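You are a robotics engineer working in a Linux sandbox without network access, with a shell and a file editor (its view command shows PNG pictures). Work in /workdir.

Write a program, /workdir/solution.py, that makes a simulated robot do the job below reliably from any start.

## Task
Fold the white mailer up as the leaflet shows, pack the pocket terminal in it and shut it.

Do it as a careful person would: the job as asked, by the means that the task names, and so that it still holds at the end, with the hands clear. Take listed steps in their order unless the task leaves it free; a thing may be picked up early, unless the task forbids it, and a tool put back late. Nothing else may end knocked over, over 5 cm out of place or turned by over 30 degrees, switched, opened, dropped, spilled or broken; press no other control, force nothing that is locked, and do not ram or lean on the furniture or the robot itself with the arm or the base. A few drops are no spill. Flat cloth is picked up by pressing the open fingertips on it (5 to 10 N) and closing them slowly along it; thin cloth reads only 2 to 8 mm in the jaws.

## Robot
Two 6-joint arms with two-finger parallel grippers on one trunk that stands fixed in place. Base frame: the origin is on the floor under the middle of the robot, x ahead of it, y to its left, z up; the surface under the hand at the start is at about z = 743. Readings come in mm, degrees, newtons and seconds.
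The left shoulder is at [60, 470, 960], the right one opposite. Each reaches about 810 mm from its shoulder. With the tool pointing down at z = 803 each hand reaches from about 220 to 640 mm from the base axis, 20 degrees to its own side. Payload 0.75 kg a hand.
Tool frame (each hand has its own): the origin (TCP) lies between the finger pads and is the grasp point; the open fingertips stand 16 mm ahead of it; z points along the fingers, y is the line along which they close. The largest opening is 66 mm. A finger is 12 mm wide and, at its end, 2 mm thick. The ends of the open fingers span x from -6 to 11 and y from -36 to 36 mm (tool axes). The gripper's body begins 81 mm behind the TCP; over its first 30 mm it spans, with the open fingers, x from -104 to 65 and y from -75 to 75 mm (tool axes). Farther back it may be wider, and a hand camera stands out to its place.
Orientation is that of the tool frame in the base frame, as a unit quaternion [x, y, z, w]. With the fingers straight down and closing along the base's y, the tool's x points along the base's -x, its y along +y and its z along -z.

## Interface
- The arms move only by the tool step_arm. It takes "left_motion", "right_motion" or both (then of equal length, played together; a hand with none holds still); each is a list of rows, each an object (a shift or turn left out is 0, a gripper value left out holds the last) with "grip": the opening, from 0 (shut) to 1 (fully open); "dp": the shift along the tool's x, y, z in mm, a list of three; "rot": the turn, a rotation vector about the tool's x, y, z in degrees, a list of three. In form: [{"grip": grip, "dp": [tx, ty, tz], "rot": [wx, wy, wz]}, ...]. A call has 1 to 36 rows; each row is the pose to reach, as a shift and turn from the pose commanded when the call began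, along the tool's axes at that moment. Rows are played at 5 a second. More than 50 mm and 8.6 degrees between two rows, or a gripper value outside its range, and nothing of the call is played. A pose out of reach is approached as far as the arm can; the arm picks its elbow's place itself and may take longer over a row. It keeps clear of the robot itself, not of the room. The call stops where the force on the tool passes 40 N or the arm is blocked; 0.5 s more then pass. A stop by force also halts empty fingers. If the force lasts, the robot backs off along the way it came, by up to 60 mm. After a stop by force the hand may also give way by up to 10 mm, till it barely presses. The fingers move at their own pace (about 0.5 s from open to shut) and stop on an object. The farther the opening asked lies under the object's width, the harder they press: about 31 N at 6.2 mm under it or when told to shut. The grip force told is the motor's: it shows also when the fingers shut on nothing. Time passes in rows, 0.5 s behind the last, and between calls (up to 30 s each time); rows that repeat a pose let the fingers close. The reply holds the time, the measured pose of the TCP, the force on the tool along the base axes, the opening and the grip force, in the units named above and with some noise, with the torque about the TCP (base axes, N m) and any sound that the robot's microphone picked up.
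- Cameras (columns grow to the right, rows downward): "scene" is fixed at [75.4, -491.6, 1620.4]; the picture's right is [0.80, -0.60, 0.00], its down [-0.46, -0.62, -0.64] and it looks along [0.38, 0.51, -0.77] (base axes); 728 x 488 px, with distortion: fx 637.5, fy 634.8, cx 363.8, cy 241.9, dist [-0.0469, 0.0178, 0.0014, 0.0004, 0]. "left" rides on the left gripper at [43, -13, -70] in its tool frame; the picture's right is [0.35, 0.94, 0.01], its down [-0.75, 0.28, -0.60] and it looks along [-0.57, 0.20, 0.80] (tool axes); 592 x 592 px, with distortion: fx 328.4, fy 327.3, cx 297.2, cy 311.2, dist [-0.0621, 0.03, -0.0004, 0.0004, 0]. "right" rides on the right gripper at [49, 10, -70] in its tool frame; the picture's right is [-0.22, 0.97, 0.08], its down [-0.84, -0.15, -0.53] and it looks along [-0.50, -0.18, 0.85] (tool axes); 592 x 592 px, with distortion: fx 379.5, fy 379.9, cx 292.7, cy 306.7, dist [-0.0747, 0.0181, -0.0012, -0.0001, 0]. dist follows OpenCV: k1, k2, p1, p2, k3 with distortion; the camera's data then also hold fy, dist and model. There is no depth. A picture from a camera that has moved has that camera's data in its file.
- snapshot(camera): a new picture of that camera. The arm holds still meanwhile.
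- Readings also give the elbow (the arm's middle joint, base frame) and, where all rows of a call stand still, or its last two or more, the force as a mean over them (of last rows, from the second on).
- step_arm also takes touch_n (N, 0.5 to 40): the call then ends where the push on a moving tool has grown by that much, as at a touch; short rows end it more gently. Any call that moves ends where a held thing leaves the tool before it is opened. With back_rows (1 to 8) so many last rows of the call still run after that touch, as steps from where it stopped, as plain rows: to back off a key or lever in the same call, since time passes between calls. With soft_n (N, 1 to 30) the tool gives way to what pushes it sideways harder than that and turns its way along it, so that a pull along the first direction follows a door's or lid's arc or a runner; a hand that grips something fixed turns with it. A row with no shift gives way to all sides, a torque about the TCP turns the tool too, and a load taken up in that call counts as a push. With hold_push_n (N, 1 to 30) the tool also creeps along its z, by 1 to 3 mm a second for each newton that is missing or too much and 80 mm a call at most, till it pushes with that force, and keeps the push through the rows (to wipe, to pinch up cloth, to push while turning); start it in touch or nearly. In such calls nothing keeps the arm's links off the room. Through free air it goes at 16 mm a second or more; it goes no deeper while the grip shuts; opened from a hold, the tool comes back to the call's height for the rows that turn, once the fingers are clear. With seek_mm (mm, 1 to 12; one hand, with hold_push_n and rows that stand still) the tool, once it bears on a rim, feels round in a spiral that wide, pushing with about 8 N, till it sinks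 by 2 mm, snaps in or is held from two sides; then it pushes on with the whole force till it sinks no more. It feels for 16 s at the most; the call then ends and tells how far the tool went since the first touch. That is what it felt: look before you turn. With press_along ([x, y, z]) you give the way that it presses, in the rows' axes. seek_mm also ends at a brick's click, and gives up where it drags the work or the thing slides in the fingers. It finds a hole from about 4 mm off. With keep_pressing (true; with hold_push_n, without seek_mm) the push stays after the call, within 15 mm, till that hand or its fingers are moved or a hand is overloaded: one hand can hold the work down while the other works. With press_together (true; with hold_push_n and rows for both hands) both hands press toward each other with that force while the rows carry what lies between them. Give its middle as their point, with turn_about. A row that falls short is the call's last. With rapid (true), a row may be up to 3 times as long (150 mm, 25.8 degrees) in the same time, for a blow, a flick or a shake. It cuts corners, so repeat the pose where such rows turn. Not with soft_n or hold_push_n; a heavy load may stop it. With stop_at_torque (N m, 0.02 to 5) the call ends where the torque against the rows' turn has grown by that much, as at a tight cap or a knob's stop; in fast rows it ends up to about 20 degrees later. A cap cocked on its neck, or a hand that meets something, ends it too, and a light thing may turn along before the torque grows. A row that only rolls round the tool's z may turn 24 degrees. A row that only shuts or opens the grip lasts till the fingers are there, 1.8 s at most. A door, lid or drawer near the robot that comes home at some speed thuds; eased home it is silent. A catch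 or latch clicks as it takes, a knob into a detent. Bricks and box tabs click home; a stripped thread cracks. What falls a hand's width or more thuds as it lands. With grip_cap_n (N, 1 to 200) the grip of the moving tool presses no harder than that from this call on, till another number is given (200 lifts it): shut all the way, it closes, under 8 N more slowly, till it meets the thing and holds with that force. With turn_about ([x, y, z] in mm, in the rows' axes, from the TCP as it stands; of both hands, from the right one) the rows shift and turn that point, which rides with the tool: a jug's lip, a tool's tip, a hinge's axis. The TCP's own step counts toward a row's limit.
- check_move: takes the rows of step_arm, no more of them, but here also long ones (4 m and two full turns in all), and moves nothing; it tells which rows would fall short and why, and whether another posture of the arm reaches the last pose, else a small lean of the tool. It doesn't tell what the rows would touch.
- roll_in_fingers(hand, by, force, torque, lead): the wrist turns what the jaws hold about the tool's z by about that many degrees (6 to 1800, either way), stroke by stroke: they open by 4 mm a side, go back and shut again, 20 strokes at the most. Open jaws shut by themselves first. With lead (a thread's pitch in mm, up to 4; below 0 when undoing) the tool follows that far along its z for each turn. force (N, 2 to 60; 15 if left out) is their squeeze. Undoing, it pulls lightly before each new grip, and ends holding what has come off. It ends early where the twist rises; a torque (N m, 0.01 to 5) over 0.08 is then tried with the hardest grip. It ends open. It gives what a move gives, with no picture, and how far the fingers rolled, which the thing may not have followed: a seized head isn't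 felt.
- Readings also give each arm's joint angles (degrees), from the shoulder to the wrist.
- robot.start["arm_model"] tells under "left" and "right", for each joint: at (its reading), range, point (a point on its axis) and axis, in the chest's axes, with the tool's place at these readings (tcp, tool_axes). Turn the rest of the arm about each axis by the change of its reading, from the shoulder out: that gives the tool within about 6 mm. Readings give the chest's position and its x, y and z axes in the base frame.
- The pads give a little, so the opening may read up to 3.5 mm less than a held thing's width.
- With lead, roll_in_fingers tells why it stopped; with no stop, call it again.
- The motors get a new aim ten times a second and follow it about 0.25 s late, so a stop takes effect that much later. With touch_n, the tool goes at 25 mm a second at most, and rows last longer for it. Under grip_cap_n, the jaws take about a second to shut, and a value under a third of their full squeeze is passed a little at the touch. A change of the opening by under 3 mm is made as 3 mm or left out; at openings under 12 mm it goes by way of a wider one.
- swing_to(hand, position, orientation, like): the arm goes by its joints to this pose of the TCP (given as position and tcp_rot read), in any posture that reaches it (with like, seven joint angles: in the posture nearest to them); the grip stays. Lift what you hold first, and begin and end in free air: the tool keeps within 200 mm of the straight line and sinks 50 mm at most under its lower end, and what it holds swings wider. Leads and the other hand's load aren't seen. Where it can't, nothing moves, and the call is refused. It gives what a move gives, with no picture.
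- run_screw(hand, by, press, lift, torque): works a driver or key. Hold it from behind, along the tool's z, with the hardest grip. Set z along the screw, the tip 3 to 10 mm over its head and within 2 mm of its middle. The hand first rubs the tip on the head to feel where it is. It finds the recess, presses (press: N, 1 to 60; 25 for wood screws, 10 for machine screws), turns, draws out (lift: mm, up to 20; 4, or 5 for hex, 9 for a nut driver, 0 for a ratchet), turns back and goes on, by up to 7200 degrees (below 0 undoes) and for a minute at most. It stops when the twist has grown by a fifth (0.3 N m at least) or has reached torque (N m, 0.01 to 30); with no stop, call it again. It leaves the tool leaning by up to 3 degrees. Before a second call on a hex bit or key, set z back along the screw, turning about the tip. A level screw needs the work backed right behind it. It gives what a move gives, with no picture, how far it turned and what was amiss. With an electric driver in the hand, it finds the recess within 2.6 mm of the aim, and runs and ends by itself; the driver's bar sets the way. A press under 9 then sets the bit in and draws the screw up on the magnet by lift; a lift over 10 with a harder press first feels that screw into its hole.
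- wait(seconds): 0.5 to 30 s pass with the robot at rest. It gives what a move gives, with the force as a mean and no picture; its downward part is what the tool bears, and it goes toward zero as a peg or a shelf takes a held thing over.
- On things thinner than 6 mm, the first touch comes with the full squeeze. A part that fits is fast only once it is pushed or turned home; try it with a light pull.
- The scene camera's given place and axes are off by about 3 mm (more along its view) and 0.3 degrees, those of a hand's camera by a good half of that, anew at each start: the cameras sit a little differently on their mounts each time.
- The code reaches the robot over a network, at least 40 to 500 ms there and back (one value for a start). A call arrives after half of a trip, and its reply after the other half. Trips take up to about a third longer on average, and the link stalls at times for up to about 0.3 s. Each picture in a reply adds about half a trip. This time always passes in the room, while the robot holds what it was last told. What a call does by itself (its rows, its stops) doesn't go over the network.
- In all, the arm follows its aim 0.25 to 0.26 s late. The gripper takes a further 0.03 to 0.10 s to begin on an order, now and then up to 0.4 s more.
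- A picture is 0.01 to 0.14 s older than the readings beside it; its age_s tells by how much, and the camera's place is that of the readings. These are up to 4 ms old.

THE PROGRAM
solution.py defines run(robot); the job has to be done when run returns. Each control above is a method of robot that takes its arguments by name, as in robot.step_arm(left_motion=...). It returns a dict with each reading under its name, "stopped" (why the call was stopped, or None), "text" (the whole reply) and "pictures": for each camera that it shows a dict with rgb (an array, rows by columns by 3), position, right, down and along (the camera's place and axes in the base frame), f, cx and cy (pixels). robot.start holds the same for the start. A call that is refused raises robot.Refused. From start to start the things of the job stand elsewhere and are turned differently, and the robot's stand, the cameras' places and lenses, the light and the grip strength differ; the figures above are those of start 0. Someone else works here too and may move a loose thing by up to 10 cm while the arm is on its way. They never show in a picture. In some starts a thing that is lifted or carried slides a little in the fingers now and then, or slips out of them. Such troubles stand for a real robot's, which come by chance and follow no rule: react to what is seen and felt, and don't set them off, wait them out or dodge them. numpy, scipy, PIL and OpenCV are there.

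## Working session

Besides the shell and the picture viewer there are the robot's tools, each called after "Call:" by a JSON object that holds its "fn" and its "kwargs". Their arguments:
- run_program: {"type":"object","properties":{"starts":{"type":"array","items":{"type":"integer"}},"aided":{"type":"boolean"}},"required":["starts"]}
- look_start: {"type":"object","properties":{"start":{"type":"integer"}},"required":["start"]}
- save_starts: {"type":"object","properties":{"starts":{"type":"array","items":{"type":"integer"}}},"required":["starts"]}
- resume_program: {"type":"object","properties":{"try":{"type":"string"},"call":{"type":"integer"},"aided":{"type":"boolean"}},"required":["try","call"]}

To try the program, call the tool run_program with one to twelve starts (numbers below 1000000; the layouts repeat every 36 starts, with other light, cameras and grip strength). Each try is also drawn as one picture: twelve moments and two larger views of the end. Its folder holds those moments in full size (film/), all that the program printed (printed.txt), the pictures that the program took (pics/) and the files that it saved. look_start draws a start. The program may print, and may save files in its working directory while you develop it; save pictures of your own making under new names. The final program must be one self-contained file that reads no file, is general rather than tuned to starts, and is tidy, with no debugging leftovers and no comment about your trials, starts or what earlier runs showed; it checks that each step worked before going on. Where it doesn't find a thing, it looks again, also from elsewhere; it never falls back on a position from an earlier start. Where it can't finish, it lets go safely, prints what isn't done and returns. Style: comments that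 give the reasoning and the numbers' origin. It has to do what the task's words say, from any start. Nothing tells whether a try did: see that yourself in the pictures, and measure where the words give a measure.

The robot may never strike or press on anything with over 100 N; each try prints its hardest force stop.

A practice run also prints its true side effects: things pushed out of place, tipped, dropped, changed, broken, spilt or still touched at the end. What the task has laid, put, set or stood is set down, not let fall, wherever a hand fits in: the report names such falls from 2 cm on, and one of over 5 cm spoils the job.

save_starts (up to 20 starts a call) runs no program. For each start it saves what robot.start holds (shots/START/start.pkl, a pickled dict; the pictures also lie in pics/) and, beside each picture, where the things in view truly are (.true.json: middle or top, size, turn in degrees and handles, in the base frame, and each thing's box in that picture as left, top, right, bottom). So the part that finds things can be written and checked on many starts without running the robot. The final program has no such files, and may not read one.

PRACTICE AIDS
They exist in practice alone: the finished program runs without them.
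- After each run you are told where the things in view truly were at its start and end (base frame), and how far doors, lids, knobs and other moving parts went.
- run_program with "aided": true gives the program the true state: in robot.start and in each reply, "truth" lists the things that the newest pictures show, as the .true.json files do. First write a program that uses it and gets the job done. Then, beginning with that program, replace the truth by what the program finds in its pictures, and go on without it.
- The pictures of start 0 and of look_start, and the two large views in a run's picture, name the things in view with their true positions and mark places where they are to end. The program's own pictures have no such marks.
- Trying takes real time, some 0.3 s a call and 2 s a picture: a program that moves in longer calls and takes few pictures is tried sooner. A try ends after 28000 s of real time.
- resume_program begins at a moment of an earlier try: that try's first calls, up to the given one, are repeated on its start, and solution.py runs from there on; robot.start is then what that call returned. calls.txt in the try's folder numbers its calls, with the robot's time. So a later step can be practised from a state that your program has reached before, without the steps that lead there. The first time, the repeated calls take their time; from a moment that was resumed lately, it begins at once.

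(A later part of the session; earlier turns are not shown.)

```bash
cd /workdir; cat src/e_hand.py
```

```text
# --------------------------------------------------------------------------- what a hand does

WALL_Y, WALL_HEIGHT = 56., 53.  # the long walls' creases, and the lid's crease above the table
EAR_X, WING_X, LID_DEPTH = 93.4, 87.6, 109.6  # the creases of the ears, the wings and the flap
UP, OUT, IN = vec(0, 0, 1), vec(1, 0, 0), vec(-1, 0, 0)
TO_FRONT, TO_BACK = vec(0, -1, 0), vec(0, 1, 0)


def crease_force(angle, lever, rest=0.):
    """The push that holds a long crease: 3.5 N mm a degree, and it keeps 55 % of its deepest fold."""
    return 3.5 * np.clip(angle - rest, 0, .45 * angle + 5) / lever


def wall_axes(end, angle):
    """The directions up along a long wall, and square to it towards the inside."""
    return vec(0, end * cos(angle), sin(angle)), vec(0, -end * sin(angle), cos(angle))


class Hand:
    """One hand's moves, in the mailer's frame as the right hand makes them; the left mirrors them.

    Each move begins with a swing to a place beside the mailer and, unless it holds something, ends
    at one. The leans keep the gripper's body off the standing panels and the table.
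    """

    def __init__(self, side, job):
        self.side, self.job = side, job
        self.rig, self.arm, self.mailer = job.rig, job.rig.arms[side], job.mailer

    def aim(self, at, wrist, camera, opening=OPEN, finger=None, force=(0, 0, 0), rows=1):
        """`wrist` and `camera` are the directions in which these stand from the fingertips.

        With `finger`, `at` is meant for the pad of the finger that stands in that direction.
        """
        mirror = vec(self.side, 1, 1)
        z, camera = -unit(wrist) * mirror, camera * mirror
        x = unit(camera - (camera @ z) * z)
        y, at = np.cross(z, x), vec(*at) * mirror
        if finger is not None:
            at -= y * np.sign(y @ (finger * mirror)) * opening / 2
        frame = self.mailer.frame
        return Aim(frame @ pose(np.array([x, y, z]).T, at), opening,
                   frame[:3, :3] @ (force * mirror), rows)

    def poke(self, at, tilt, towards, roll, force=(0, 0, 0), rows=2):
        """An aim for shut fingers; the camera is underneath, then rolled about the fingers."""
        wrist = lean(tilt, towards)
        return self.aim(at, wrist, rot(*wrist * roll) @ lean(tilt + 90, towards), 0, None, force, rows)

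    def beside(self, aim, x=0., y=0., z=0., **changes):
        return moved(aim, *self.mailer.frame[:3, :3] @ vec(x * self.side, y, z), **changes)

    def with_mailer_at(self, place, aim):
        """The aim as it would be if the mailer lay at another place."""
        motion = planar(*place, self.mailer.table) @ inverse(self.mailer.frame)
        return aim._replace(pose=motion @ aim.pose, force=motion[:3, :3] @ aim.force)

    def tip(self):
        """Where the fingertips are, by the arm's readings."""
        return apply(inverse(self.mailer.frame), self.arm.tip()[:3, 3]) * (self.side, 1, 1)

    def move(self, *aims):
        self.rig.move(self.arm, aims)

    def swing(self, *aims):
        """Go by the joints to the first aim, in a posture that also serves for the others."""
        arm = self.arm
        q = arm.posture(aims)
        if q is None:
            raise Setback(f'a place is out of the {arm.name} arm\'s reach')
        gaps = [self.job.headroom(arm.hull(row)) for row in np.linspace(arm.planned, q, 12)]
        if min(gaps) < min(gaps[0], gaps[-1], 40) - 10:  # the hand would dip: turn it aloft
            self.rig.park(arm)
            self.rig.turn_joints(arm, np.r_[arm.PARKED, q[3:]])
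        self.rig.turn_joints(arm, q)

    def perform(self, *parts, pause=0.):
        """Swing to the first aim and play the rest, resting between the parts."""
        self.swing(*[aim for part in parts for aim in part])
        jaws_ready = abs(parts[0][0].opening - self.arm.aim.opening) < 25
        self.move(parts[0][0]._replace(rows=0 if jaws_ready else 3), *parts[0][1:])
        for part in parts[1:]:
            self.rig.call('wait', seconds=pause)
            self.move(*part)

    def view(self, target, wrist=lean(20), camera=OUT, distance=210.):
        """A picture of a point of the table (base frame), from as near as the arm reaches."""
        aim = self.with_mailer_at((*target[:2], WORK_YAW), self.aim((0, 0, 0), wrist, camera))
        # The clear part of the picture is centred 24 degrees off the fingers, away from the camera.
        aim = aim._replace(pose=aim.pose @ shift(.44 * distance - 5, 0, -distance))
        for _ in range(15):
            if self.arm.posture([aim], margin=8) is None:
                aim = moved(aim, *40 * unit((350, -300 * self.side) - aim.pose[:2, 3]))
        if abs(difference(self.arm.aim.pose, aim.pose)).max() > 8:
            self.swing(aim)
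        if self.arm.aim.opening < OPEN:
            self.move(aim._replace(rows=3))
        return self.rig.picture(self.arm)

    def withdraw(self):
        """Let go and back out along the fingers, then upwards, as far as the arm can."""
        here = moved(self.arm.aim, rows=3)
        if self.job.headroom(self.arm.hull(self.arm.q)) > 40:
            return
        ajar = here._replace(opening=min(OPEN, max(self.arm.width + 8, 24)))
        back = ajar._replace(pose=shift(0, 0, 15) @ here.pose @ shift(0, 0, -60))
        for aim in (ajar, back, self.beside(back, 50, 0, 50), self.beside(back, 120, 0, 90)):
            try:
                self.move(aim)
            except Setback as setback:
                print(f'while the {self.arm.name} hand withdrew, {setback}')

    # ---- moving and holding the mailer

    def push(self, push, places):
        """Slide the flat blank through the places, with shut fingertips on the table at its rim."""
        point, inward = push.point * (self.side, 1, 1), push.inward * (self.side, 1, 1)
        for tilt, camera in product((0, 12, 22, 32), (-inward, inward)):  # the fingertips trail
            def at(gap, z, force=0., rows=1):
                return self.aim(point - (gap + 5) * inward + (z + 5 * sin(tilt)) * UP,
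                                cos(tilt) * UP + sin(tilt) * inward, camera, 0, None, -force * UP, rows)

            sliding = [self.with_mailer_at(place, at(0, 0, 3)) for place in places]
            route = [at(9, 110), at(9, 15, rows=4), at(9, 0, 3, 3), *sliding,
                     *[self.with_mailer_at(places[-1], aim)
                       for aim in (at(6, 0, rows=2), at(10, 15), at(10, 110))]]
            if self.arm.posture(route) is not None and self.arm.can_slide(
                    self.arm.joints(route[2].pose), (sliding[0].pose - at(0, 0).pose)[:3, 3]):
                return self.perform(route)
        raise Setback(f'the {self.arm.name} arm has no posture for the push')

    def hold_down(self, x, y, force, opening, wrist):
        """Press lightly first, then add what the reading lacks: the joints' friction adds up to 8 N."""
        press = self.aim((x, y, 4.5), wrist, wrist - UP, opening, force=-10 * UP, rows=3)
        self.perform([self.beside(press, max(0, 170 - x), 0, 110), moved(press, z=60),
                      moved(press, z=12), moved(press, rows=2), press])
        self.move(press._replace(force=-np.clip(10 + force - self.arm.force[2], 10, force) * UP))

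    def hold_floor(self):
        """Press on the floor hard enough that the other hand's 16 N on an ear don't shift it."""
        self.hold_down(30, max(0, 272 - self.mailer.place[0]), 22, 30, lean(20))

    def hold_behind_front_wall(self):
        """Press nearly in line with the push on the front wall, so that it can't turn the mailer."""
        self.hold_down(16, 28, 18, 20, lean(31, -10))

    def hold_side_flap(self, force):
        """Press on the flat inner wall; the spread fingers keep the mailer from turning."""
        self.hold_down(162, 0, force, OPEN, lean(25))

    def lift_off(self):
        here = self.arm.aim
        self.move(moved(here, z=10, rows=2), moved(here, z=65),
                  self.beside(here, 190 - self.tip()[0], 0, 110))

    def at_front_wall(self, angle, up, opening, rows=1):
        return self.aim(vec(42, -WALL_Y, 1) + up * wall_axes(FRONT, angle)[0], lean(35), IN, opening,
                        rows=rows)

    def grip_front_wall(self):
        """Take the front wall from above, which also stands it upright."""
        at, angle = self.at_front_wall, self.mailer.fold['wall', FRONT]
        wide = 30 + abs(90 - angle) / 2
        over = moved(at(angle, 36, wide), z=36)
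        self.perform([self.beside(over, 140, 0, 60), over, at(angle, 28, wide, 3),
                      at((angle + 90) / 2, 26, 22), at(90, 26, 12), at(90, 26, 0, 3)])
        self.mailer.fold['wall', FRONT] = 90.

    def release_front_wall(self):
        at = self.at_front_wall
        self.move(at(90, 26, 12), at(90, 26, 20), at(88, 26, 36, 2), at(88, 70, 36),
                  self.beside(at(88, 70, OPEN), 140, 0, 70))

    def carry_mailer(self, place):
        """Bring the gripped mailer to a place, just clear of the table."""
        here, there = self.arm.aim, self.with_mailer_at(place, self.arm.aim)
        step = abs(difference(self.mailer.frame, planar(*place, self.mailer.table)))
        if step[2] > 2.5 or step.max() > 7:
            self.move(moved(here, z=5), moved(there, z=5, rows=6), moved(there, rows=2))
            self.mailer.place = vec(*place)

    # ---- the long walls and their ears

    def lift_ear(self, end):
        """Bend a flat ear up by its edge: pushed with 16 N, the edge sticks to the pad."""
        def at(x, z, force=(0, 0, 0), rows=1):
            return self.aim((x, 76 * end, z), lean(6), TO_FRONT, finger=OUT, force=force, rows=rows)

        edge = EAR_X + 52
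        self.perform([at(190, 120), at(edge + 7, 15), at(edge + 7, 0, (0, 0, -4), 3),
                      at(edge, 0, (-16, 0, -4), 3), at(edge, 0, (-16, 0, 4), 5),
                      *[at(EAR_X + 52 * cos(a), 52 * sin(a), (-13 * cos(a), 0, -6.5 * sin(a)))
                        for a in (35, 65)], at(140, 70, rows=2), at(190, 110)])

    def at_wall(self, end, angle, x, slope, sweep, opening=OPEN, up=38., rows=2):
        """The lower pad under a wall; the hand slopes out of the wall's plane and sweeps in it."""
        along, inward = wall_axes(end, angle)
        wrist = cos(slope) * (cos(sweep) * OUT + sin(sweep) * along) + sin(slope) * inward
        force = crease_force(angle, up) * (inward + IN / 2) if opening else -4 * UP
        return self.aim(vec(x, WALL_Y * end, 1) + up * along, wrist,
                        (sin(sweep) * OUT - cos(sweep) * along) * end, opening, -inward, force, rows)

    def raise_wall(self, end, holder, place):
        """Slide a finger under the lifted ear, lever the wall up, pinch it and fold it over."""
        at = partial(self.at_wall, end)
        levering = {BACK: ((15, 85, 34, 4), (30, 82, 28, 10), (45, 80, 18, 18), (60, 80, 0, 29)),
                    FRONT: ((15, 85, 38, 3), (30, 80, 35, 10), (45, 78, 28, 20), (60, 78, 17, 32),
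                            (76, 78, 0, 45))}[end]
        angle, *grip = levering[-1]
        route = [moved(at(0, 190, 40, 0, up=24), z=80), moved(at(0, 158, 40, 0, up=24), z=15),
                 moved(at(0, 155, 40, 0, up=24), z=2.5, rows=3),
                 moved(at(0, 125, 40, 0, up=28), z=3, rows=3),
                 at(5, 108, 40, 0, up=32), at(6, 92, 38, 0, up=35), *[at(*row) for row in levering],
                 *[at(angle, *grip, opening, rows=1) for opening in (55, 44, 33, 22, 12)],
                 at(angle, *grip, 0, rows=3)]
        # Beyond 116 degrees the pinching finger would meet the floor.
        folding = [at(116, *grip, 0, rows=10), at(max(angle, 66), *grip, 0, rows=6)]
        self.swing(*route, *folding)
        self.move(*route[1:])
        holder.lift_off()
        self.move(*folding)
        self.carry_mailer(place)
        ajar = moved(self.arm.aim, opening=50, rows=3)
        self.move(ajar, self.beside(ajar, 85, 0, 20), self.beside(ajar, 130, 0, 80, opening=OPEN))

    def crease_front_wall(self, deepest):
        """Push the raised wall far over with the outer pad of open jaws, and ease it back."""
        rest = np.clip(self.mailer.fold['wall', FRONT], 40, 85)

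        def at(angle, gap=0., rows=2):
            along, inward = wall_axes(FRONT, angle)
            return self.aim(vec(40, -WALL_Y, 1) + 38 * along - (2 + gap) * inward, lean(35), IN, 26,
                            TO_FRONT, crease_force(angle, 38, rest) * inward * (gap == 0), rows)

        astride, clear = at(90, 52 * cos(rest) + 6), moved(at(90, 14), z=35)
        self.perform([self.beside(astride, 130, 0, 90), moved(astride, z=35), astride,
                      *map(at, np.linspace(90, deepest, 7))],
                     [*map(at, (135, 120, 105)), at(90, 2), at(90, 14, 4), clear,
                      self.beside(clear, 130, 0, 70, opening=OPEN)], pause=2)

    def crease_back_wall(self, deepest):
        """Push the raised wall far over from behind the lid, and ease it back."""
        rest = max(self.mailer.fold['wall', BACK], 40)
        # By the wall's angle: the fingertips' x and height on the wall, and the hand's lean and
        # azimuth. They keep the hand behind the lid and within the arm's reach.
        table = np.array(((45, 118, 54, 65, 27), (70, 85, 68, 62, 36), (90, 70, 73, 59, 41),
                          (125, 70, 66, 50, 45), (160, 70, 64, 40, 50)))

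        def at(angle, gap=0.):
            along, inward = wall_axes(BACK, angle)
            x, up, *posture = (np.interp(angle, table[:, 0], column) for column in table.T[1:])
            return self.poke(vec(x, WALL_Y, 0) + up * along - (3 + gap) * inward, *posture, -30,
                             crease_force(angle, up, rest) * inward * (gap == 0))

        before, after = at(min(rest, 75), 15), at(80, 16)
        self.perform([self.beside(before, 120, 0, 70), self.beside(before, 80, 0, 20), before,
                      *map(at, np.linspace(rest, deepest, 9)[1:])],
                     [at(130), at(115), at(100), at(88, 5), after, self.beside(after, 90, 0, 20),
                      self.beside(after, 150, 0, 80, opening=OPEN)], pause=3)

    @staticmethod
    def behind_ear(end, angle, radius, gap, z):
        """A point outside of an upright wall's ear, and the push that holds the ear there."""
        along, inward = vec(cos(angle), -end * sin(angle), 0), vec(-sin(angle), -end * cos(angle), 0)
        return (vec(EAR_X, WALL_Y * end, z) + radius * along - gap * inward,
                crease_force(angle, radius) / 2 * inward)  # its crease is half as stiff as a long one

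    def fold_back_ear(self, deepest):
        """Sweep the ear round its crease; the last push is low, so that it doesn't unfold the wall."""
        def at(angle, gap=4.):
            z, tilt = (np.interp(angle, (40, 100), ends) for ends in ((30, 17), (55, 48)))
            point, force = self.behind_ear(BACK, angle, 38, gap, z)
            return self.poke(point + 3 * TO_BACK, tilt, -25, 90, force * (gap == 4))

        # Come square onto the ear from well outside: fingers that meet its edge end-on jam there.
        self.perform([self.beside(at(0, 42), 100, 0, 80), self.beside(at(0, 42), 40, 0, 5), at(0, 42),
                      *map(at, np.linspace(0, deepest, 9))],
                     [at(125), at(100), at(80), at(70, 10), self.beside(at(70, 10), 50, 0, 20),
                      self.beside(at(70, 10), 110, 0, 90)], pause=3)

    def fold_front_ear(self, deepest):
        """Sweep the ear round its crease with upright fingers, which are 12 mm thick at its top."""
        def at(angle, gap=12.):
            point, force = self.behind_ear(FRONT, angle, 34, gap, 28)
            return self.aim(point, lean(12), IN, 0, None, force * (gap == 12), 2)

        before, after = at(-25, 25), at(80, 22)  # creasing the wall has bent its ears back
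        self.perform([self.beside(before, 40, 0, 110), moved(before, z=40), before,
                      *map(at, np.linspace(-25, deepest, 11))],
                     [at(130), at(105), at(85), after, self.beside(after, 50, 0, 110)], pause=2)

    # ---- the side walls

    def raise_side(self, holder):
        """The holder tips the mailer by its front wall, so that fingers get under the side flap."""
        def at(x, z, rows=2):
            return self.aim((x, -8, z), lean(50), TO_FRONT, 0, rows=rows)

        route = [at(250, 110), at(224, 22), at(184, 22, 3), at(168, 48), at(140, 70), at(110, 82),
                 at(85, 85), at(145, 72, 8), at(220, 120)]
        level = holder.arm.aim._replace(rows=4)
        pivot = self.mailer.frame @ shift(-95.8 * self.side, 0, 0)
        self.swing(*route)
        self.move(route[1])
        holder.move(level._replace(
            pose=pivot @ pose(rot(y=-10 * self.side)) @ inverse(pivot) @ level.pose))
        self.move(*route[2:4])
        holder.move(level)
        self.move(*route[4:])

    def roll_side(self):
        """Roll the inner wall over the ears and rock it till both its tabs click.

        The inner finger sweeps the wall round its top crease while the outer one backs it up.
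        """
        def at(x, z, tilt, opening, rows=1, force=(0, 0, 0)):
            return self.aim((x, -8, z), lean(tilt) + .1 * TO_FRONT, TO_BACK, opening, IN, force, rows)

        def sweep(a):
            x, tilt = 91 - 38 * cos(a), np.interp(a, (-10, 20, 45, 75), (22, 20, 12, 2))
            span = 96 - x + np.interp(a, (-50, -25, -5), (14, 10, 0))
            return at(x, 53.5 - 38 * sin(a), tilt, span / cos(tilt), force=-3 * UP * (a > -20))

        def pinch(tilt, opening=0., rows=5):
            return at(EAR_X - 17.5 * sin(tilt) - opening / 2, 16, tilt, opening, rows)

        def behind(a, back=0.):
            return self.aim(vec(96 + 44 * cos(a), -8, 44 * sin(a)) + back * lean(20),
                            lean(20) + .1 * TO_FRONT, TO_BACK, OPEN, OUT, rows=2)

        outer, top, inner = (self.mailer.fold[part, self.side] for part in ('outer', 'top', 'inner'))
        if top + inner < 45:  # the back of the inner finger stands the straight flap up
            route = [at(215, 120, 8, 24), at(210, 45, 8, 24, 2), at(185, 45, 8, 24, 2),
                     at(155, 68, 10, 24, 2), at(110, 86, 15, 24, 3), at(85, 90, 22, 24, 2),
                     *map(sweep, range(-50, 76, 10))]
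        else:  # it is half rolled already: take it between the jaws
            first = max(outer - 14, 7)
            route = [behind(first, 130), behind(first, 40), *map(behind, np.linspace(first, 87, 5)),
                     *map(sweep, range(-20, 76, 10))]
        both = self.rig.clicks + 2
        self.perform(route)
        if self.tip()[2] > 32:
            raise Setback('something blocks the inner wall')
        # Leaning out lifts the tabs off the floor, and leaning in drives them down into their slots.
        for tilt in (3, 12, -16, 12, -20):
            if self.rig.clicks < both:
                self.move(pinch(tilt))
        self.move(pinch(0), pinch(0, 30, 3), at(64, 100, 6, OPEN), at(170, 130, 6, OPEN))

    # ---- the lid

    @staticmethod
    def lid_point(angle, x, up, inward, wall=90.):
        """A point by the lid, which leans forward by `angle`; `wall` is the back wall's angle."""
        along, normal = wall_axes(BACK, 90 + angle)
        return vec(x, WALL_Y, 0) + WALL_HEIGHT * wall_axes(BACK, wall)[0] + up * along + inward * normal

    def at_lid(self, angle, tilt, x, up, inward, opening, rows=1, wall=90., force=(0, 0, 0)):
        """The jaws astride the lid's plane, with the front pad `inward` of it."""
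        along, normal = wall_axes(BACK, 90 + angle)
        return self.aim(self.lid_point(angle, x, up, inward, wall), cos(tilt) * along + sin(tilt) * OUT,
                        IN, opening, normal, force, rows)

    def bend_lid_back(self, deepest):
        def at(angle, rows, force=0.):
            return self.aim(self.lid_point(angle, 60, 60, 3), lean(45, -25), IN, 0, None,
                            -force * wall_axes(BACK, 90 + angle)[1], rows)

        self.perform([self.beside(at(25, 1), 130, 0, 50), at(25, 1), at(0, 2, 1),
                      *[at(deepest * share / 3, 2, 2) for share in (1, 2, 3)], at(deepest * .4, 10),
                      at(10, 1), self.beside(at(10, 1), 130, 0, 60)])

    def pinch_lid(self, upright, press=0.):
        """Take the lid by its side and stand it up, on a back wall that is then upright too."""
        def at(angle, wall, opening, rows=1, x=68, up=42, force=(0, 0, 0)):
            return self.at_lid(angle, 62, x, up, opening / 2, opening, rows, wall, force)

        wall = self.mailer.fold['wall', BACK]
        now = (self.mailer.fold['lid'] + wall - 90, wall)
        self.perform([at(*now, 40, x=190, up=90), at(*now, 40, x=150, up=70), at(*now, 40, 3),
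                      at(*now, 20), at(*now, 0, 3),
                      *[at(*angles, 0, 3, force=(0, -press / 8, -press))
                        for angles in np.linspace(now, (upright, 90), 4)]])
        self.mailer.fold.update({'lid': upright, ('wall', BACK): 90.})

    def hold_back_wall(self):
        """Pull the wall to 92 degrees, where its ears meet the floor, and ease it back to 87."""
        self.pinch_lid(0, press=10)
        goal = self.tip()[1] + WALL_HEIGHT * sin(5)
        for _ in range(5):
            lack, here = goal - self.tip()[1], self.arm.aim
            if abs(lack) > 1:
                self.move(self.beside(here, 0, .7 * lack, force=here.force, rows=2))

    def release_lid(self, upright):
        at = partial(self.at_lid, upright, 62)
        self.move(at(68, 42, 22, 44, 3), at(160, 80, 22, 44), at(200, 110, 22, 44))

    def fold_flap(self, upright, deepest):
        """Sweep the tuck flap round its crease, with the outside of the front finger."""
        at = partial(self.at_lid, upright, 30)

        def sweep(a, rows=1):
            return at(30, LID_DEPTH + 36 * cos(a), 36 * sin(a), 44, rows)

        self.perform([at(150, 210, -16, 44), at(90, 200, -16, 44), at(30, 146, -16, 44, 2),
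                      *map(sweep, np.linspace(0, deepest, 9)), sweep(90, 2), sweep(70, 2),
                      sweep(45, 2), at(120, 190, 20, 44, 2), at(190, 180, 20, 44)])

    def fold_wing(self, upright):
        """Sweep a wing round its crease and squeeze it to 160 degrees, which also holds the lid."""
        at = partial(self.at_lid, upright, 60)
        sweep = [at(WING_X + 33 * cos(a), 55, 33 * sin(a), 44 if a < 100 else 33 * sin(a) + 5)
                 for a in range(0, 151, 15)]
        self.perform([at(200, 110, -16, 44), at(WING_X + 33, 55, -16, 44, 2), *sweep,
                      at(57, 55, 16, 12.5, 3)])

    def release_wing(self, upright):
        at = partial(self.at_lid, upright, 60)
        self.move(at(57, 55, 30, 34, 2), at(60, 55, 42, 48, 2), at(65, 55, 56, OPEN, 2),
                  at(120, 75, 56, OPEN, 3), at(220, 140, 56, OPEN))

    def crease_lid(self):
        """Press the lid nearly shut from behind, so that it comes to rest half open."""
        def at(angle, force=0.):
            return self.aim(self.lid_point(angle, 25, 85, -3), lean(40, 35), UP, 0, None,
                            force * wall_axes(BACK, 90 + angle)[1])

        behind = at(min(self.mailer.fold['lid'], 0) - 15)
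        self.perform([self.beside(behind, 160, 0, 60), behind, *[at(a, 1.3) for a in range(-5, 86, 10)],
                      *map(at, range(75, 20, -10)), self.beside(at(25), 160, 0, 60)])

    def behind_back_wall(self, gap, rows=2):
        return self.aim((35, WALL_Y + gap, 44), lean(52, 36), UP, 0, rows=rows)

    def back_up(self):
        """Stand the fingertips behind the back wall, since the mailer slides under 2 N."""
        at = self.behind_back_wall
        self.perform([self.beside(at(24), 170, 0, 100), self.beside(at(24), 60, 0, 10), at(19),
                      at(4, 3)])

    def leave_back(self):
        self.move(self.behind_back_wall(19), self.beside(self.behind_back_wall(24), 170, 0, 100))

    def tuck_in(self):
        """Bend the flap in with the front finger, lower it behind the wall, and press the lid home.

        At 118 degrees the flap's edge passes 15 mm behind the wall. Once it is in, the front finger
        goes down outside of the wall, so that the rear one bears on the lid.
        """
        rest = self.mailer.fold['lid'], self.mailer.fold['flap']

        def on_flap(lid, flap):
            inward = wall_axes(BACK, 90 + lid + flap)[1]
            point = self.lid_point(lid, 0, LID_DEPTH + 30 * cos(flap), 30 * sin(flap)) - inward
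            return self.aim(point, lean(15) + .2 * TO_FRONT, IN, 52, TO_FRONT,
                            crease_force(flap, 30, rest[1]) * inward, 3)

        def at(y, z, rows, down=0.):
            return self.aim((0, y, z), lean(15), IN, OPEN, TO_FRONT, -down * UP, rows)

        # The lid goes down first: till its crease pushes back, the fingertip would slip on the flap.
        above = moved(on_flap(*rest), z=30)
        path = ((56, 65), (57, 85), (55, 105), (55, 118), (62, 118), (68, 116), (72, 111))
        self.perform([self.beside(above, 170, 0, 20), above, on_flap(*rest),
                      *[on_flap(*angles) for angles in path],
                      at(-55, 63, 3, 3), at(-66, 61, 2, 3), at(-70, 55, 4, 6), at(-70, 57, 3),
                      at(-70, 80, 4), at(-100, 80, 2), at(-100, 56, 4), at(-100, 55, 3, 10),
                      at(-100, 56, 3), at(-100, 72, 4), self.beside(at(-60, 170, 1), 170)])

    # ---- the terminal

    def at_terminal(self, place, style, z, opening, rows=1, back=0.):
        """The jaws across the terminal's width; a style is which way round, its pitch and its roll."""
        way, pitch, roll = style
        turn = rot(z=way) @ rot(180 + roll) @ rot(y=pitch)
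        return Aim(planar(*place, self.mailer.table + z) @ pose(turn) @ shift(0, 0, -back), opening,
                   np.zeros(3), rows)
```

```bash
cd /workdir; cat src/f_job.py; cat dev/tail.py; cat dev/x.py
```

```text
# ----------------------------------------------------------------------------------- the job

NOMINAL_TABLE = 740.  # only a first guess; the height is measured on the blank
# Leans and camera sides like those of the work, so that the calibration holds where it is needed.
SURVEY_POSTURES = ((lean(45, -20), TO_FRONT), (lean(40, -10), UP), (lean(20), OUT))
WORK_POSTURES = ((lean(8), TO_FRONT), (lean(50, 35), UP), (lean(15), IN), *SURVEY_POSTURES)
# The hand may lean along the terminal freely, but across it only till a finger nears the table.
GRASP_STYLES = sorted(product((0, 180), (0, 15, 30, 42), (0, -12, 12)),
                      key=lambda style: style[1] + 3 * abs(style[2]))
GRASP_HEIGHT = 14.  # half the terminal's height
LIFT = 30.  # clears the small parts on the table
LID_UPRIGHT = 5.  # the lid's angle while its wings and flap are folded


class Unfinished(Exception):
    """A step has failed in all its attempts."""


class Job:
    def __init__(self, robot):
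        self.rig = Rig(robot)
        self.mailer = Mailer((0, 0, WORK_YAW), NOMINAL_TABLE)  # not seen yet
        self.hands = {side: Hand(side, self) for side in SIDES}
        self.room = self.work_place = self.terminal = None
        self.sightings = []

    def headroom(self, points):
        """Roughly how near points come to the table, the platform, the mailer or other things."""
        height = points[:, 2] - self.mailer.table
        card = apply(self.mailer.frame, folded(self.mailer.panel_frames(), FACE, FACE_PANEL))
        gaps = [height, np.maximum(points[:, 0] - PLATFORM_FRONT, points[:, 2] - PLATFORM_TOP),
                KDTree(card).query(points)[0]]
        if self.room:  # the only tall thing nearby is the leaflet, and it leans back by 35 degrees
            gaps.append(self.room.clearance(points) + .7 * height)
        return np.min(gaps)

    def attempt(self, goal, step, attempts=4):
        """Repeat step(attempt) till it reports success; after a setback the hands let go first."""
        for attempt in range(attempts):
            try:
                if step(attempt):
                    return
            except Setback as setback:
                print(f'{goal}: {setback}')
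                self.withdraw()
        raise Unfinished(goal)

    def withdraw(self):
        for hand in self.hands.values():
            hand.withdraw()

    # ---- looking

    def overviews(self):
        """Views that together cover the table within reach."""
        for hand in self.hands.values():
            self.rig.park(hand.arm)
        yield self.rig.picture(self.rig.stand)
        for side, y in product((RIGHT, LEFT), (100, 330)):
            yield self.hands[side].view((440, -side * y), UP, TO_FRONT, 280)

    def calibrate_on_blank(self, postures):
        """Look at the flat blank in several postures, and fit the arms, the blank and the table."""
        mailer, views, sightings = self.mailer, [], []
        for side in (RIGHT, LEFT):
            self.rig.park(self.hands[-side].arm)
            views += [self.hands[side].view(apply(mailer.frame, FACE.mean(0)), *posture)
                      for posture in postures]
        self.rig.park(self.hands[LEFT].arm)
        views.append(self.rig.picture(self.rig.stand))
        for view in views:
            _, place = spot_blank(view, mailer.table, mailer.place[2] + np.arange(-12, 13, 4))
            camera = inverse(planar(*place, mailer.table)) @ view.camera()
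            sightings.append(sight_blank(view, camera, rest=len(self.sightings)))
        sightings = list(filter(None, sightings))
        if len(sightings) < len(views) / 2:
            raise Setback('the blank does not show clearly')
        mailer.place, mailer.table = calibrate([*self.rig.arms.values(), self.rig.stand],
                                               self.sightings + sightings, mailer.table)
        self.sightings += sightings
        return views

    def survey(self, _):
        """Find the blank, the terminal and the bare table, and choose where to fold."""
        mailer, views = self.mailer, list(self.overviews())
        score, mailer.place = max((spot_blank(view, mailer.table) for view in views), key=itemgetter(0))
        if score < .4:
            raise Setback('the blank is not in sight')
        more_views = self.calibrate_on_blank(SURVEY_POSTURES)
        self.find_terminal(views[1:] + more_views)
        self.room = Room(views + more_views, mailer, self.terminal)
        self.work_place = self.room.work_place()
        return True

    def find_terminal(self, views):
        for view in views:
            score, place = spot_terminal(view, self.mailer.table)
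            if score > .62:  # other things reach 0.5 at most
                self.terminal = place
                return
        raise Setback('the terminal is not in sight')

    def look(self, expected=None):
        """Measure the mailer's place and folds; `expected` names the folds that may have changed."""
        for _ in range(2):
            before = self.mailer.place.copy()
            middle = apply(self.mailer.frame, (0, 15, 0))
            views = [hand.view(middle) for hand in self.hands.values()]
            found = track(self.mailer, views + [self.rig.picture(self.rig.stand)], expected or {})
            if found and np.linalg.norm((self.mailer.place - before)[:2]) < 40:
                return views
            if not found:
                track(self.mailer, list(self.overviews()), expected or {})
        raise Setback('the mailer does not show clearly')

    # ---- making room

    def choose_grasp(self, routes):
        """The hand and the most upright grasp that can carry the terminal along one of the routes."""
        for style, side in product(GRASP_STYLES, (RIGHT, LEFT)):
            hand = self.hands[side]
            pick = [hand.at_terminal(self.terminal, style, GRASP_HEIGHT, OPEN, back=back)
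                    for back in (130, 0)]
            if hand.arm.posture(pick, margin=6) is not None:
                for route in routes(side):
                    aims = pick + [hand.at_terminal(place, style, z, 0) for place, z in route]
                    if hand.arm.posture(aims, margin=6) is not None:
                        return hand, style, route, aims
        raise Setback('the terminal is out of reach')

    def carry_terminal(self, routes):
        """Pick the terminal up and set it down; routes(side) yields lists of places and heights."""
        self.find_terminal(self.overviews())
        hand, style, route, aims = self.choose_grasp(routes)
        self.rig.park(self.hands[-hand.side].arm)

        def at(place, z, opening, rows=1, back=0.):
            return hand.at_terminal(place, style, z, opening, rows, back)

        def holding():
            return abs(hand.arm.width - TERMINAL[1]) < 5

        def check_grip():
            if not holding():
                raise Setback('the terminal is not in the jaws')

        def set_down(place, z):
            hand.move(at(place, z - 2, 0, 4), at(place, z, 63, 3), at(place, z + 25, 63, 4))

        # The jaws clear the terminal by 4 mm a side, so look again from right above it.
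        hand.swing(*aims)
        for back in (90, 60):
            hand.move(at(self.terminal, GRASP_HEIGHT, OPEN, 2, back))
            self.find_terminal([self.rig.picture(hand.arm)])
        hand.move(*[at(self.terminal, GRASP_HEIGHT, OPEN, 3, back) for back in (60, 25, 0)],
                  at(self.terminal, GRASP_HEIGHT, 0, 4))
        check_grip()
        *way, (place, height) = [(self.terminal, GRASP_HEIGHT + LIFT), *route]
        try:
            hand.move(*[at(*stop, 0, 3) for stop in way])
            check_grip()
            hand.move(at(place, height + 15, 0, 3))
        except Setback:
            if holding():
                hand.move(moved(hand.arm.aim, z=30), at(*way[0], 0))
                set_down(self.terminal, GRASP_HEIGHT)
            raise
        set_down(place, height)
        hand.move(*[at(stop, max(z, 95), OPEN) for stop, z in way[:1:-1]], moved(at(*way[1], OPEN), z=100))
        self.terminal = place

    def park_terminal(self, _):
        places = self.room.parking_places(self.terminal, self.mailer, self.work_place)

        def routes(side):
            own = [place for place in places if place[1] * side < 0]
            return ([(place + (0, 0, turn), GRASP_HEIGHT + lift) for lift in (LIFT, 0)]
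                    for place, turn in product(own[:30], (0, 180)))

        if places:
            self.carry_terminal(routes)
            self.find_terminal(self.overviews())
            self.look()
        return not self.room.parking_places(self.terminal, self.mailer, self.work_place)

    def push_blank(self, failed, _):
        """Make one push; `failed` lists the pushes that went wrong since the blank last moved."""
        if failed:
            self.look()
        before = self.mailer.place
        if off_line(before) > 12:
            shoulders = np.array([arm.shoulder for arm in self.rig.arms.values()])
            side, push, places = plan_push(self.room, before, self.terminal, shoulders, failed)
            failed.append(push)
            self.rig.park(self.hands[-side].arm)
            self.hands[side].push(push, places)
            self.mailer.place = places[-1]
            self.look()
            if abs(self.mailer.place - before).max() > 5:
                failed.clear()
        return off_line(self.mailer.place) <= 12

    # ---- folding

    def fold(self, goal, moves, angles, clicks=0):
        """Make moves(attempt) till a look shows them done; `angles` maps panels to (usual, least)."""
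        def step(attempt):
            if attempt:
                self.look(usual)
            if not (attempt and reached()):
                self.fetch_mailer()
                moves(attempt)
                self.look(usual)
            return reached()

        def reached():
            return self.rig.clicks >= clicks and all(
                (self.mailer.fold[name] - least) * np.sign(angle) >= 0
                for name, (angle, least) in angles.items())

        clicks += self.rig.clicks
        usual = {name: angle for name, (angle, _) in angles.items()}
        self.attempt(goal, step)

    def grip(self, side):
        """The hand that holds the mailer by its front wall, at the work place."""
        hand = self.hands[side]
        hand.grip_front_wall()
        hand.carry_mailer(self.work_place)
        return hand

    def fetch_mailer(self):
        """Bring the mailer back if it has strayed, provided that its front wall can be gripped."""
        stray, fold = self.mailer.place - self.work_place, self.mailer.fold
        free = fold['wall', FRONT] > 35 and max(fold['wing', side] for side in SIDES) < 30
        if free and np.any(abs(stray) > (14, 14, 4.5)):
            self.grip(LEFT if stray[1] > 0 else RIGHT).release_front_wall()
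            self.look()

    def raise_wall(self, end, _):
        worker, holder = self.hands[-end], self.hands[end]
        holder.hold_floor()
        worker.lift_ear(end)
        worker.raise_wall(end, holder, self.work_place)

    def crease_front_wall(self, attempt):
        self.hands[RIGHT].hold_behind_front_wall()
        self.hands[LEFT].crease_front_wall(152 + 4 * attempt)
        self.hands[RIGHT].lift_off()

    def crease_back_wall(self, attempt):
        self.hands[RIGHT].hold_side_flap(28)  # the lid sweeps over the whole floor
        self.hands[LEFT].crease_back_wall(146 + 4 * attempt)
        self.hands[RIGHT].lift_off()

    def fold_back_ear(self, side, attempt):
        self.hands[-side].hold_side_flap(22)
        self.hands[side].fold_back_ear(158 + 4 * attempt)
        self.hands[-side].lift_off()

    def fold_front_ear(self, side, attempt):
        holder = self.grip(-side)  # else the push tips the wall inwards, and the ear digs in
        self.hands[side].fold_front_ear(158 + 4 * attempt)
        holder.release_front_wall()

    def raise_side(self, side, _):
        holder = self.grip(-side)
        self.hands[side].raise_side(holder)
        holder.release_front_wall()

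    def lock_first_side(self, _):
        """Both long walls have to stand at 83 to 90 degrees, or they or their ears are in the way.

        The front wall stays so when it is let go gently; the back wall is held by the lid.
        """
        if self.mailer.fold['wall', FRONT] < 83:
            self.grip(LEFT).release_front_wall()
            self.look()
        self.hands[LEFT].hold_back_wall()
        self.hands[RIGHT].roll_side()
        self.hands[LEFT].release_lid(0)

    def lock_second_side(self, _):
        holder = self.grip(RIGHT)
        self.hands[LEFT].roll_side()
        holder.release_front_wall()

    def open_lid(self, attempt):
        holder = self.grip(RIGHT)
        self.hands[LEFT].bend_lid_back(-65 - 5 * attempt)
        holder.release_front_wall()

    def pack(self, attempt):
        def routes(side):  # in from the side and in front of the lid, 25 mm above the walls
            stops = ((230 * side, -45, GRASP_HEIGHT + LIFT), (200 * side, -45, 90), (0, -45, 90),
                     (0, 0, 85), (0, 0, GRASP_HEIGHT + CARD))
            return ([(place_of(self.mailer.frame @ planar(x, y, turn)), z) for x, y, z in stops]
                    for turn in (0, 180) if (self.terminal - self.mailer.place)[1] * side < 0)

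        def packed():
            self.find_terminal(chain(self.look(), self.overviews()))
            corners = placed(self.terminal, grid((-1, 1), (-1, 1)).reshape(-1, 3) * TERMINAL / 2)
            return outside(NAMES.index('floor'), apply(inverse(self.mailer.frame), corners)).max() < 3

        if attempt and packed():
            return True
        self.carry_terminal(routes)
        return packed()

    def fold_flap(self, attempt):
        self.hands[LEFT].pinch_lid(LID_UPRIGHT)
        # A flap folded further would no longer press on the front wall, which keeps the lid shut.
        self.hands[RIGHT].fold_flap(LID_UPRIGHT, 115 + 5 * attempt)
        self.hands[LEFT].release_lid(LID_UPRIGHT)

    def fold_wings(self, _):
        """One hand holds the lid for the first wing; the other, on that wing, for the second."""
        side = LEFT if self.mailer.fold['wing', LEFT] > 45 else RIGHT
        first, second = self.hands[side], self.hands[-side]
        second.pinch_lid(LID_UPRIGHT)
        first.fold_wing(LID_UPRIGHT)
        second.release_lid(LID_UPRIGHT)
        second.fold_wing(LID_UPRIGHT)
        second.release_wing(LID_UPRIGHT)
        first.release_wing(LID_UPRIGHT)

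    def shut(self, _):
        self.hands[LEFT].back_up()
        self.hands[RIGHT].tuck_in()
        self.hands[LEFT].leave_back()

    def do(self):
        self.attempt('finding the mailer and the terminal', self.survey)
        self.attempt('putting the terminal aside', self.park_terminal)
        self.attempt('bringing the blank between the hands', partial(self.push_blank, []), 14)
        self.attempt('measuring the blank', lambda _: self.calibrate_on_blank(WORK_POSTURES))
        for end in (BACK, FRONT):
            self.fold('raising the long walls', partial(self.raise_wall, end), {('wall', end): (55, 35)})
        self.fold('standing the front wall upright', self.crease_front_wall, {('wall', FRONT): (87, 84)})
        self.fold('standing the back wall upright', self.crease_back_wall, {('wall', BACK): (81, 75)})
        for (end, fold_ear), side in product(((BACK, self.fold_back_ear), (FRONT, self.fold_front_ear)),
                                             SIDES):
            self.fold('folding the ears in', partial(fold_ear, side), {('ear', side, end): (88, 80)})
        for side in SIDES:
            self.fold('raising the side walls', partial(self.raise_side, side),
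                      {('outer', side): (44, 33)})
        for side, lock_side in ((RIGHT, self.lock_first_side), (LEFT, self.lock_second_side)):
            self.fold('locking the side walls', lock_side,
                      {('outer', side): (90, 83), ('top', side): (90, 0), ('inner', side): (90, 0)},
                      clicks=2)
            self.mailer.lock(side)
        self.fold('making way for the terminal', self.open_lid, {'lid': (-28, -21)})
        self.attempt('packing the terminal', self.pack)
        self.fold('folding the tuck flap', self.fold_flap, {'flap': (58, 42)})
        self.fold('folding the wings in', self.fold_wings, {('wing', side): (90, 76) for side in SIDES})
        self.fold('lowering the lid', lambda _: self.hands[LEFT].crease_lid(), {'lid': (40, 28)})
        self.fold('shutting the lid', self.shut, {'lid': (90, 85), 'flap': (90, 70)})


def run(robot):
    job = Job(robot)
    try:
        job.do()
        print('Done: the terminal is in the folded mailer, and its lid is shut.')
    except Unfinished as goal:
        job.withdraw()
        print(f'Not done: {goal}, and all that comes after it.')

# ================================================================= dev tail
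import pickle, io, time, traceback
np.set_printoptions(precision=1, suppress=True, linewidth=200)
class _P(pickle.Pickler):
    def persistent_id(s,o):
        if isinstance(o,type) and globals().get(o.__name__) is o and o.__module__==Job.__module__: return o.__name__
        if isinstance(o,View): return 'None'
        if o is _ROBOT[0] and o is not None: return 'ROBOT'
class _U(pickle.Unpickler):
    def persistent_load(s,k): return None if k=='None' else _ROBOT[0] if k=='ROBOT' else globals()[k]
_ROBOT=[None];LOG=[];J=[None];TRUTH={}
def _dumps(o): f=io.BytesIO();_P(f).dump(o);return f.getvalue()
def _loads(b): return _U(io.BytesIO(b)).load()
_call=Rig.call
def _logged(self,control,**a):
    r=_call(self,control,**a);k=dict(r)
    k['pictures']={c:{**p,'rgb':cv2.imencode('.jpg',np.asarray(p['rgb']),[cv2.IMWRITE_JPEG_QUALITY,96,cv2.IMWRITE_JPEG_SAMPLING_FACTOR,cv2.IMWRITE_JPEG_SAMPLING_FACTOR_444])[1]} for c,p in r.get('pictures',{}).items()}
    if k['pictures']:
        for t in r.get('truth',[]): TRUTH[t['name'].replace('white mailer ','')]=dict(t,n=len(LOG))
    LOG.append(dict(control=control,r=k,state=_dumps(J[0]),where=[f.name for f in traceback.extract_stack()[-9:-1]]))
    extra=[l for l in r['text'].split('\n') if not l.startswith(('time_s','left_','right_','chest','taken','stops so far','stopped in','left joints','right joints'))]
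    if extra: print('  !!',len(LOG),extra)
    return r
Rig.call=_logged
def tname(n):
    S={-1:'left',1:'right'};E={-1:'front',1:'back'}
    if n=='lid': return 'lid'
    if n=='flap': return 'tuck flap'
    return {'wall':lambda:E[n[1]]+' wall','outer':lambda:S[n[1]]+' outer wall','top':lambda:S[n[1]]+' wall top','inner':lambda:S[n[1]]+' inner wall','wing':lambda:S[n[1]]+' lid wing','ear':lambda:S[n[1]]+' '+E[n[2]]+' ear'}[n[0]]()
def abbr(n): return ''.join(w[0] for w in tname(n).split()).upper()
def folds(f): return ' '.join(f'{abbr(n)}={a:.0f}' for n,a in f.items() if abs(a)>1.5)
def true_folds(T=TRUTH): return {n:T[tname(n)]['now'] for n in NAMES[1:] if tname(n) in T}
def true_place(T=TRUTH):
    m=T['white mailer'];return vec(*m['centre'][:2],m['yaw'])
OFFSET=[None]
_track=globals().get('track')
def track(m,views,expected):
    "real tracker, compared with the truth; the truth takes over where AID is set"
    ok=_track(m,views,expected) if _track else True
    j=J[0];n0=[i for i,l in enumerate(LOG) if l['r']['pictures']][-len(views)]
    T={k:v for k,v in TRUTH.items() if v['n']>=n0};tf=true_folds(T)
    p=fine_place(T)+getattr(j,'offset',0) if 'white mailer' in T else m.place
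    bad={n:a for n,a in tf.items() if abs(a-m.fold[n])>6}
    print(len(LOG),'T',np.round(m.place).astype(int),'q%.0f'%(100*agreement(m,views,m.place,m.fold)[1][0]),*([m.place-p] if abs(m.place-p).max()>2 else []),' '.join(f'{abbr(n)}={a:.0f}'+(f'({tf[n]:.0f})' if n in bad else '') for n,a in m.fold.items() if abs(a-LAST.get(n,0))>4.5 or n in bad),'LOST'*(not ok),'TILT'*(T.get('white mailer',{}).get('tilt',0)>3))
    LAST.update({n:a for n,a in m.fold.items() if abs(a-LAST.get(n,0))>4.5})
    if AID: m.place=p;m.fold.update({**({} if _track else expected),**tf});return True
    return ok
_look=Job.look
def look(j,e=None): j.expected=e or {};return _look(j,e)
Job.look=look
LAST={};AID=False
def fine_place(T):
    p=true_place(T);Y=[p[2]]
    for n,d in(('left outer wall',-90),('back wall',0)):
        if n in T: a=T[n]['axis'];Y.append(wrap(atan2(a[1],a[0])+d))
    return vec(*p[:2],np.mean(Y))
_cal=Job.calibrate_on_blank
def _calib(j,postures):
    v=_cal(j,postures)
    if 'white mailer' in TRUTH: j.offset=(j.mailer.place-fine_place(TRUTH))*[1,1,0];print(len(LOG),'cal',j.mailer.place,j.offset[:2],'%.1f'%(j.mailer.table-TRUTH['white mailer']['foot_top_z'][0]),len(j.sightings))
    return v
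Job.calibrate_on_blank=_calib
def sh(j,s,tag=''):
    a=j.rig.arms[s];B=inverse(j.mailer.frame)
    print(len(LOG),tag,a.name[0],'aim',(B@a.aim.pose)[:3,3],'err',(B@a.tip())[:3,3]-(B@a.aim.pose)[:3,3],'F',np.round(B[:3,:3]@a.force),'w',a.width)
def tr(j,*cams,tag=''):
    n0=len(LOG)
    for c in cams or ('scene',): j.rig.call('snapshot',camera={-1:'left',1:'right'}.get(c,c))
    p=true_place();m=TRUTH['white mailer']
    print(len(LOG),' t',tag,apply(inverse(j.mailer.frame),m['centre']+getattr(j,'offset',0)),'%.0f'%wrap(p[2]-j.mailer.place[2]),'tilt',m['tilt'],' '.join(f'{abbr(n)}={a:.0f}'+'?'*(TRUTH[tname(n)]['n']<n0) for n,a in true_folds().items() if abs(a)>1.5))
_print=print
def print(*a):
    import re
    _print(re.sub(r'stopped in row (\d+).*limit at (\d+) N.*',r'row \1 \2N',' '.join(map(str,a))))
def run(robot):
    _ROBOT[0]=robot;t0=time.process_time()
    J[0]=j=_loads(STATE) if 'STATE' in globals() else Job(robot)
    for t in robot.start.get('truth',[]): TRUTH[t['name'].replace('white mailer ','')]=dict(t,n=-1)
    try: main(j)
    except Unfinished as e: print(len(LOG),'UNFINISHED',e)
    except Exception: print(traceback.format_exc()[-700:])
    finally: pickle.dump(LOG,open('log.pkl','wb'));print('cpu %.0f'%(time.process_time()-t0))
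def steps(j,first=0,last=99):
    "run the numbered top-level steps of Job.do"
    att=Job.attempt;k=[-1]
    def attempt(self,goal,step,*a):
        k[0]+=1;self.stage=k[0]
        if first<=k[0]<=last:
            Job.attempt=att
            try: att(self,goal,step,*a)
            finally: Job.attempt=attempt
    Job.attempt=attempt;j.do();Job.attempt=att
def now(j,*names,cams=('scene','left','right')):
    n0=len(LOG)
    for c in cams: j.rig.call('snapshot',camera=c)
    return ' '.join(f'{abbr(n)}={a:.0f}'+'?'*(TRUTH[tname(n)]['n']<n0) for n,a in true_folds().items() if abbr(n) in names)+' '+str(np.round(true_place()+j.offset-j.mailer.place).astype(int))
def spy(j,*names,at=('wait',),within=None):
    "print true angles after the given controls"
    c=Rig.call
    def call(self,control,**a):
        r=c(self,control,**a)
        if control in at and (not within or set(within)&set(LOG[-1]['where'])):
            B=inverse(j.mailer.frame)
            print(len(LOG),'  ',now(j,*names),*[x for a in self.arms.values() for x in(a.name[0],np.round((B@a.tip())[:3,3]-(B@a.aim.pose)[:3,3]).astype(int),np.round(B[:3,:3]@a.force).astype(int),'w%.0f'%a.width)])
        return r
    Rig.call=call
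def stepwise(j,*names,within,cams=('scene','left','right')):
    "play every aim in a call of its own and print true angles"
    m=Rig.move
    def move(self,arm,aims):
        if not set(within)&{f.name for f in traceback.extract_stack()}: return m(self,arm,aims)
        for a in aims:
            m(self,arm,[a._replace(rows=max(1,a.rows))]);B=inverse(j.mailer.frame)
            print(len(LOG),arm.name[0],np.round((B@a.pose)[:3,3]).astype(int),np.round((B@arm.tip())[:3,3]-(B@a.pose)[:3,3]).astype(int),'F',np.round(B[:3,:3]@arm.force).astype(int),'w%.0f'%arm.width,now(j,*names,cams=cams))
    Rig.move=move
def main(j):
    tr(j,'scene',-1,1)
```

Call:
{"fn": "resume_program", "kwargs": {"try": "063_start2", "call": 248, "aided": true}}

```text
start 2: the program ran to its end; ended at 561 s after 3 calls; force stops 1, the hardest at 43 N; side effects: pack box left dust is still touched; picture: runs/065_start2/film.png
truly, at the start (base frame, mm): white mailer middle [354.0, 124.0, 741.0], turned -56.0 degrees; pocket terminal middle [385.0, -125.0, 754.0], turned -30.0 degrees; white mailer inside top [357.0, 126.0, 742.0], turned -56.0 degrees; white mailer right front ear middle [354.0, -18.0, 741.0], turned to -0.0 degrees (shut 90.0, open 0.0); white mailer left back ear middle [354.0, 267.0, 741.0], turned to 0.0 degrees (shut 90.0, open 0.0); white mailer front wall middle [287.0, 78.0, 741.0], turned to 0.0 degrees (shut 90.0, open 0.0); white mailer left lid wing middle [430.0, 306.0, 741.0], turned to 0.0 degrees (shut 90.0, open 0.0); white mailer back wall middle [422.0, 171.0, 741.0], turned to -0.0 degrees (shut 90.0, open 0.0); white mailer left outer wall middle [285.0, 225.0, 741.0], turned to -0.0 degrees (shut 90.0, open 0.0); white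 mailer right outer wall middle [423.0, 24.0, 741.0], turned to -0.0 degrees (shut 90.0, open 0.0); white mailer left wall top middle [269.0, 248.0, 741.0], turned to -0.0 degrees (shut 90.0, open 0.0); white mailer right wall top middle [439.0, 0.0, 741.0], turned to -0.0 degrees (shut 90.0, open 0.0); white mailer lid middle [488.0, 216.0, 741.0], turned to 0.0 degrees (shut 90.0, open 0.0); white mailer left inner wall middle [253.0, 271.0, 741.0], turned to -0.0 degrees (shut 90.0, open 0.0); white mailer right inner wall middle [455.0, -23.0, 741.0], turned to -0.0 degrees (shut 90.0, open 0.0); white mailer left front ear middle [221.0, 176.0, 741.0], turned to 0.0 degrees (shut 90.0, open 0.0)
truly, at the end (base frame, mm): white mailer middle [328.0, 55.0, 752.0], turned -83.0 degrees; pocket terminal middle [528.0, -239.0, 753.0], turned 0.0 degrees; white mailer right back ear middle [384.0, -51.0, 768.0], turned to 46.9 degrees (shut 90.0, open 0.0); white mailer right outer wall middle [343.0, -65.0, 742.0], turned to 4.1 degrees (shut 90.0, open 0.0); white mailer left lid wing middle [387.0, 159.0, 871.0], turned to 1.5 degrees (shut 90.0, open 0.0); white mailer right wall top middle [347.0, -93.0, 741.0], turned to 1.5 degrees (shut 90.0, open 0.0); white mailer right inner wall middle [350.0, -121.0, 741.0], turned to 1.3 degrees (shut 90.0, open 0.0); white mailer lid middle [401.0, 54.0, 858.0], turned to -0.3 degrees (shut 90.0, open 0.0); white mailer right lid wing middle [415.0, -52.0, 849.0], turned to -1.3 degrees (shut 90.0, open 0.0); white mailer back wall middle [388.0, 60.0, 778.0], turned to 81.6 degrees (shut 90.0, open 0.0); white mailer right front ear middle [263.0, -71.0, 743.0], turned to 5.2 degrees (shut 90.0, open 0.0); white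 mailer left outer wall middle [313.0, 174.0, 751.0], turned to -30.4 degrees (shut 90.0, open 0.0); white mailer front wall middle [247.0, 45.0, 753.0], turned to 0.3 degrees (shut 90.0, open 0.0); white mailer left wall top middle [310.0, 199.0, 741.0], turned to 28.8 degrees (shut 90.0, open 0.0); white mailer tuck flap middle [413.0, 47.0, 934.0], turned to 0.0 degrees (shut 90.0, open 0.0); white mailer left inner wall middle [307.0, 226.0, 746.0], turned to 7.0 degrees (shut 90.0, open 0.0)
truly, parts that move: white mailer right front ear turns from 90 (shut) to 0 (open) degrees: -0 at the start, -0 to 5.2 on the way, 5.2 at the end; white mailer left back ear turns from 90 (shut) to 0 (open) degrees: 0 at the start, -6.4 to 172 on the way, 99.2 at the end; white mailer front wall turns from 90 (shut) to 0 (open) degrees: 0 at the start, 0 to 1.8 on the way, 0.3 at the end; white mailer left lid wing turns from 90 (shut) to 0 (open) degrees: 0 at the start, -1.2 to 1.5 on the way, 1.5 at the end; white mailer back wall turns from 90 (shut) to 0 (open) degrees: -0 at the start, -0.1 to 142.8 on the way, 81.6 at the end; white mailer left outer wall turns from 90 (shut) to 0 (open) degrees: -0 at the start, -71 to 0.1 on the way, -30.4 at the end; white mailer right outer wall turns from 90 (shut) to 0 (open) degrees: -0 at the start, -0 to 6 on the way, 4.1 at the end; white mailer left wall top turns from 90 (shut) to 0 (open) degrees: -0 at the start, -0.3 to 46.3 on the way, 28.8 at the end
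3  t  [ -1.1 -34.7  13.4] 5 tilt 6 BW=82 LOW=-30 LWT=29 LIW=7 LBE=99 ROW=4 RFE=5 RBE=47
cpu 0
```

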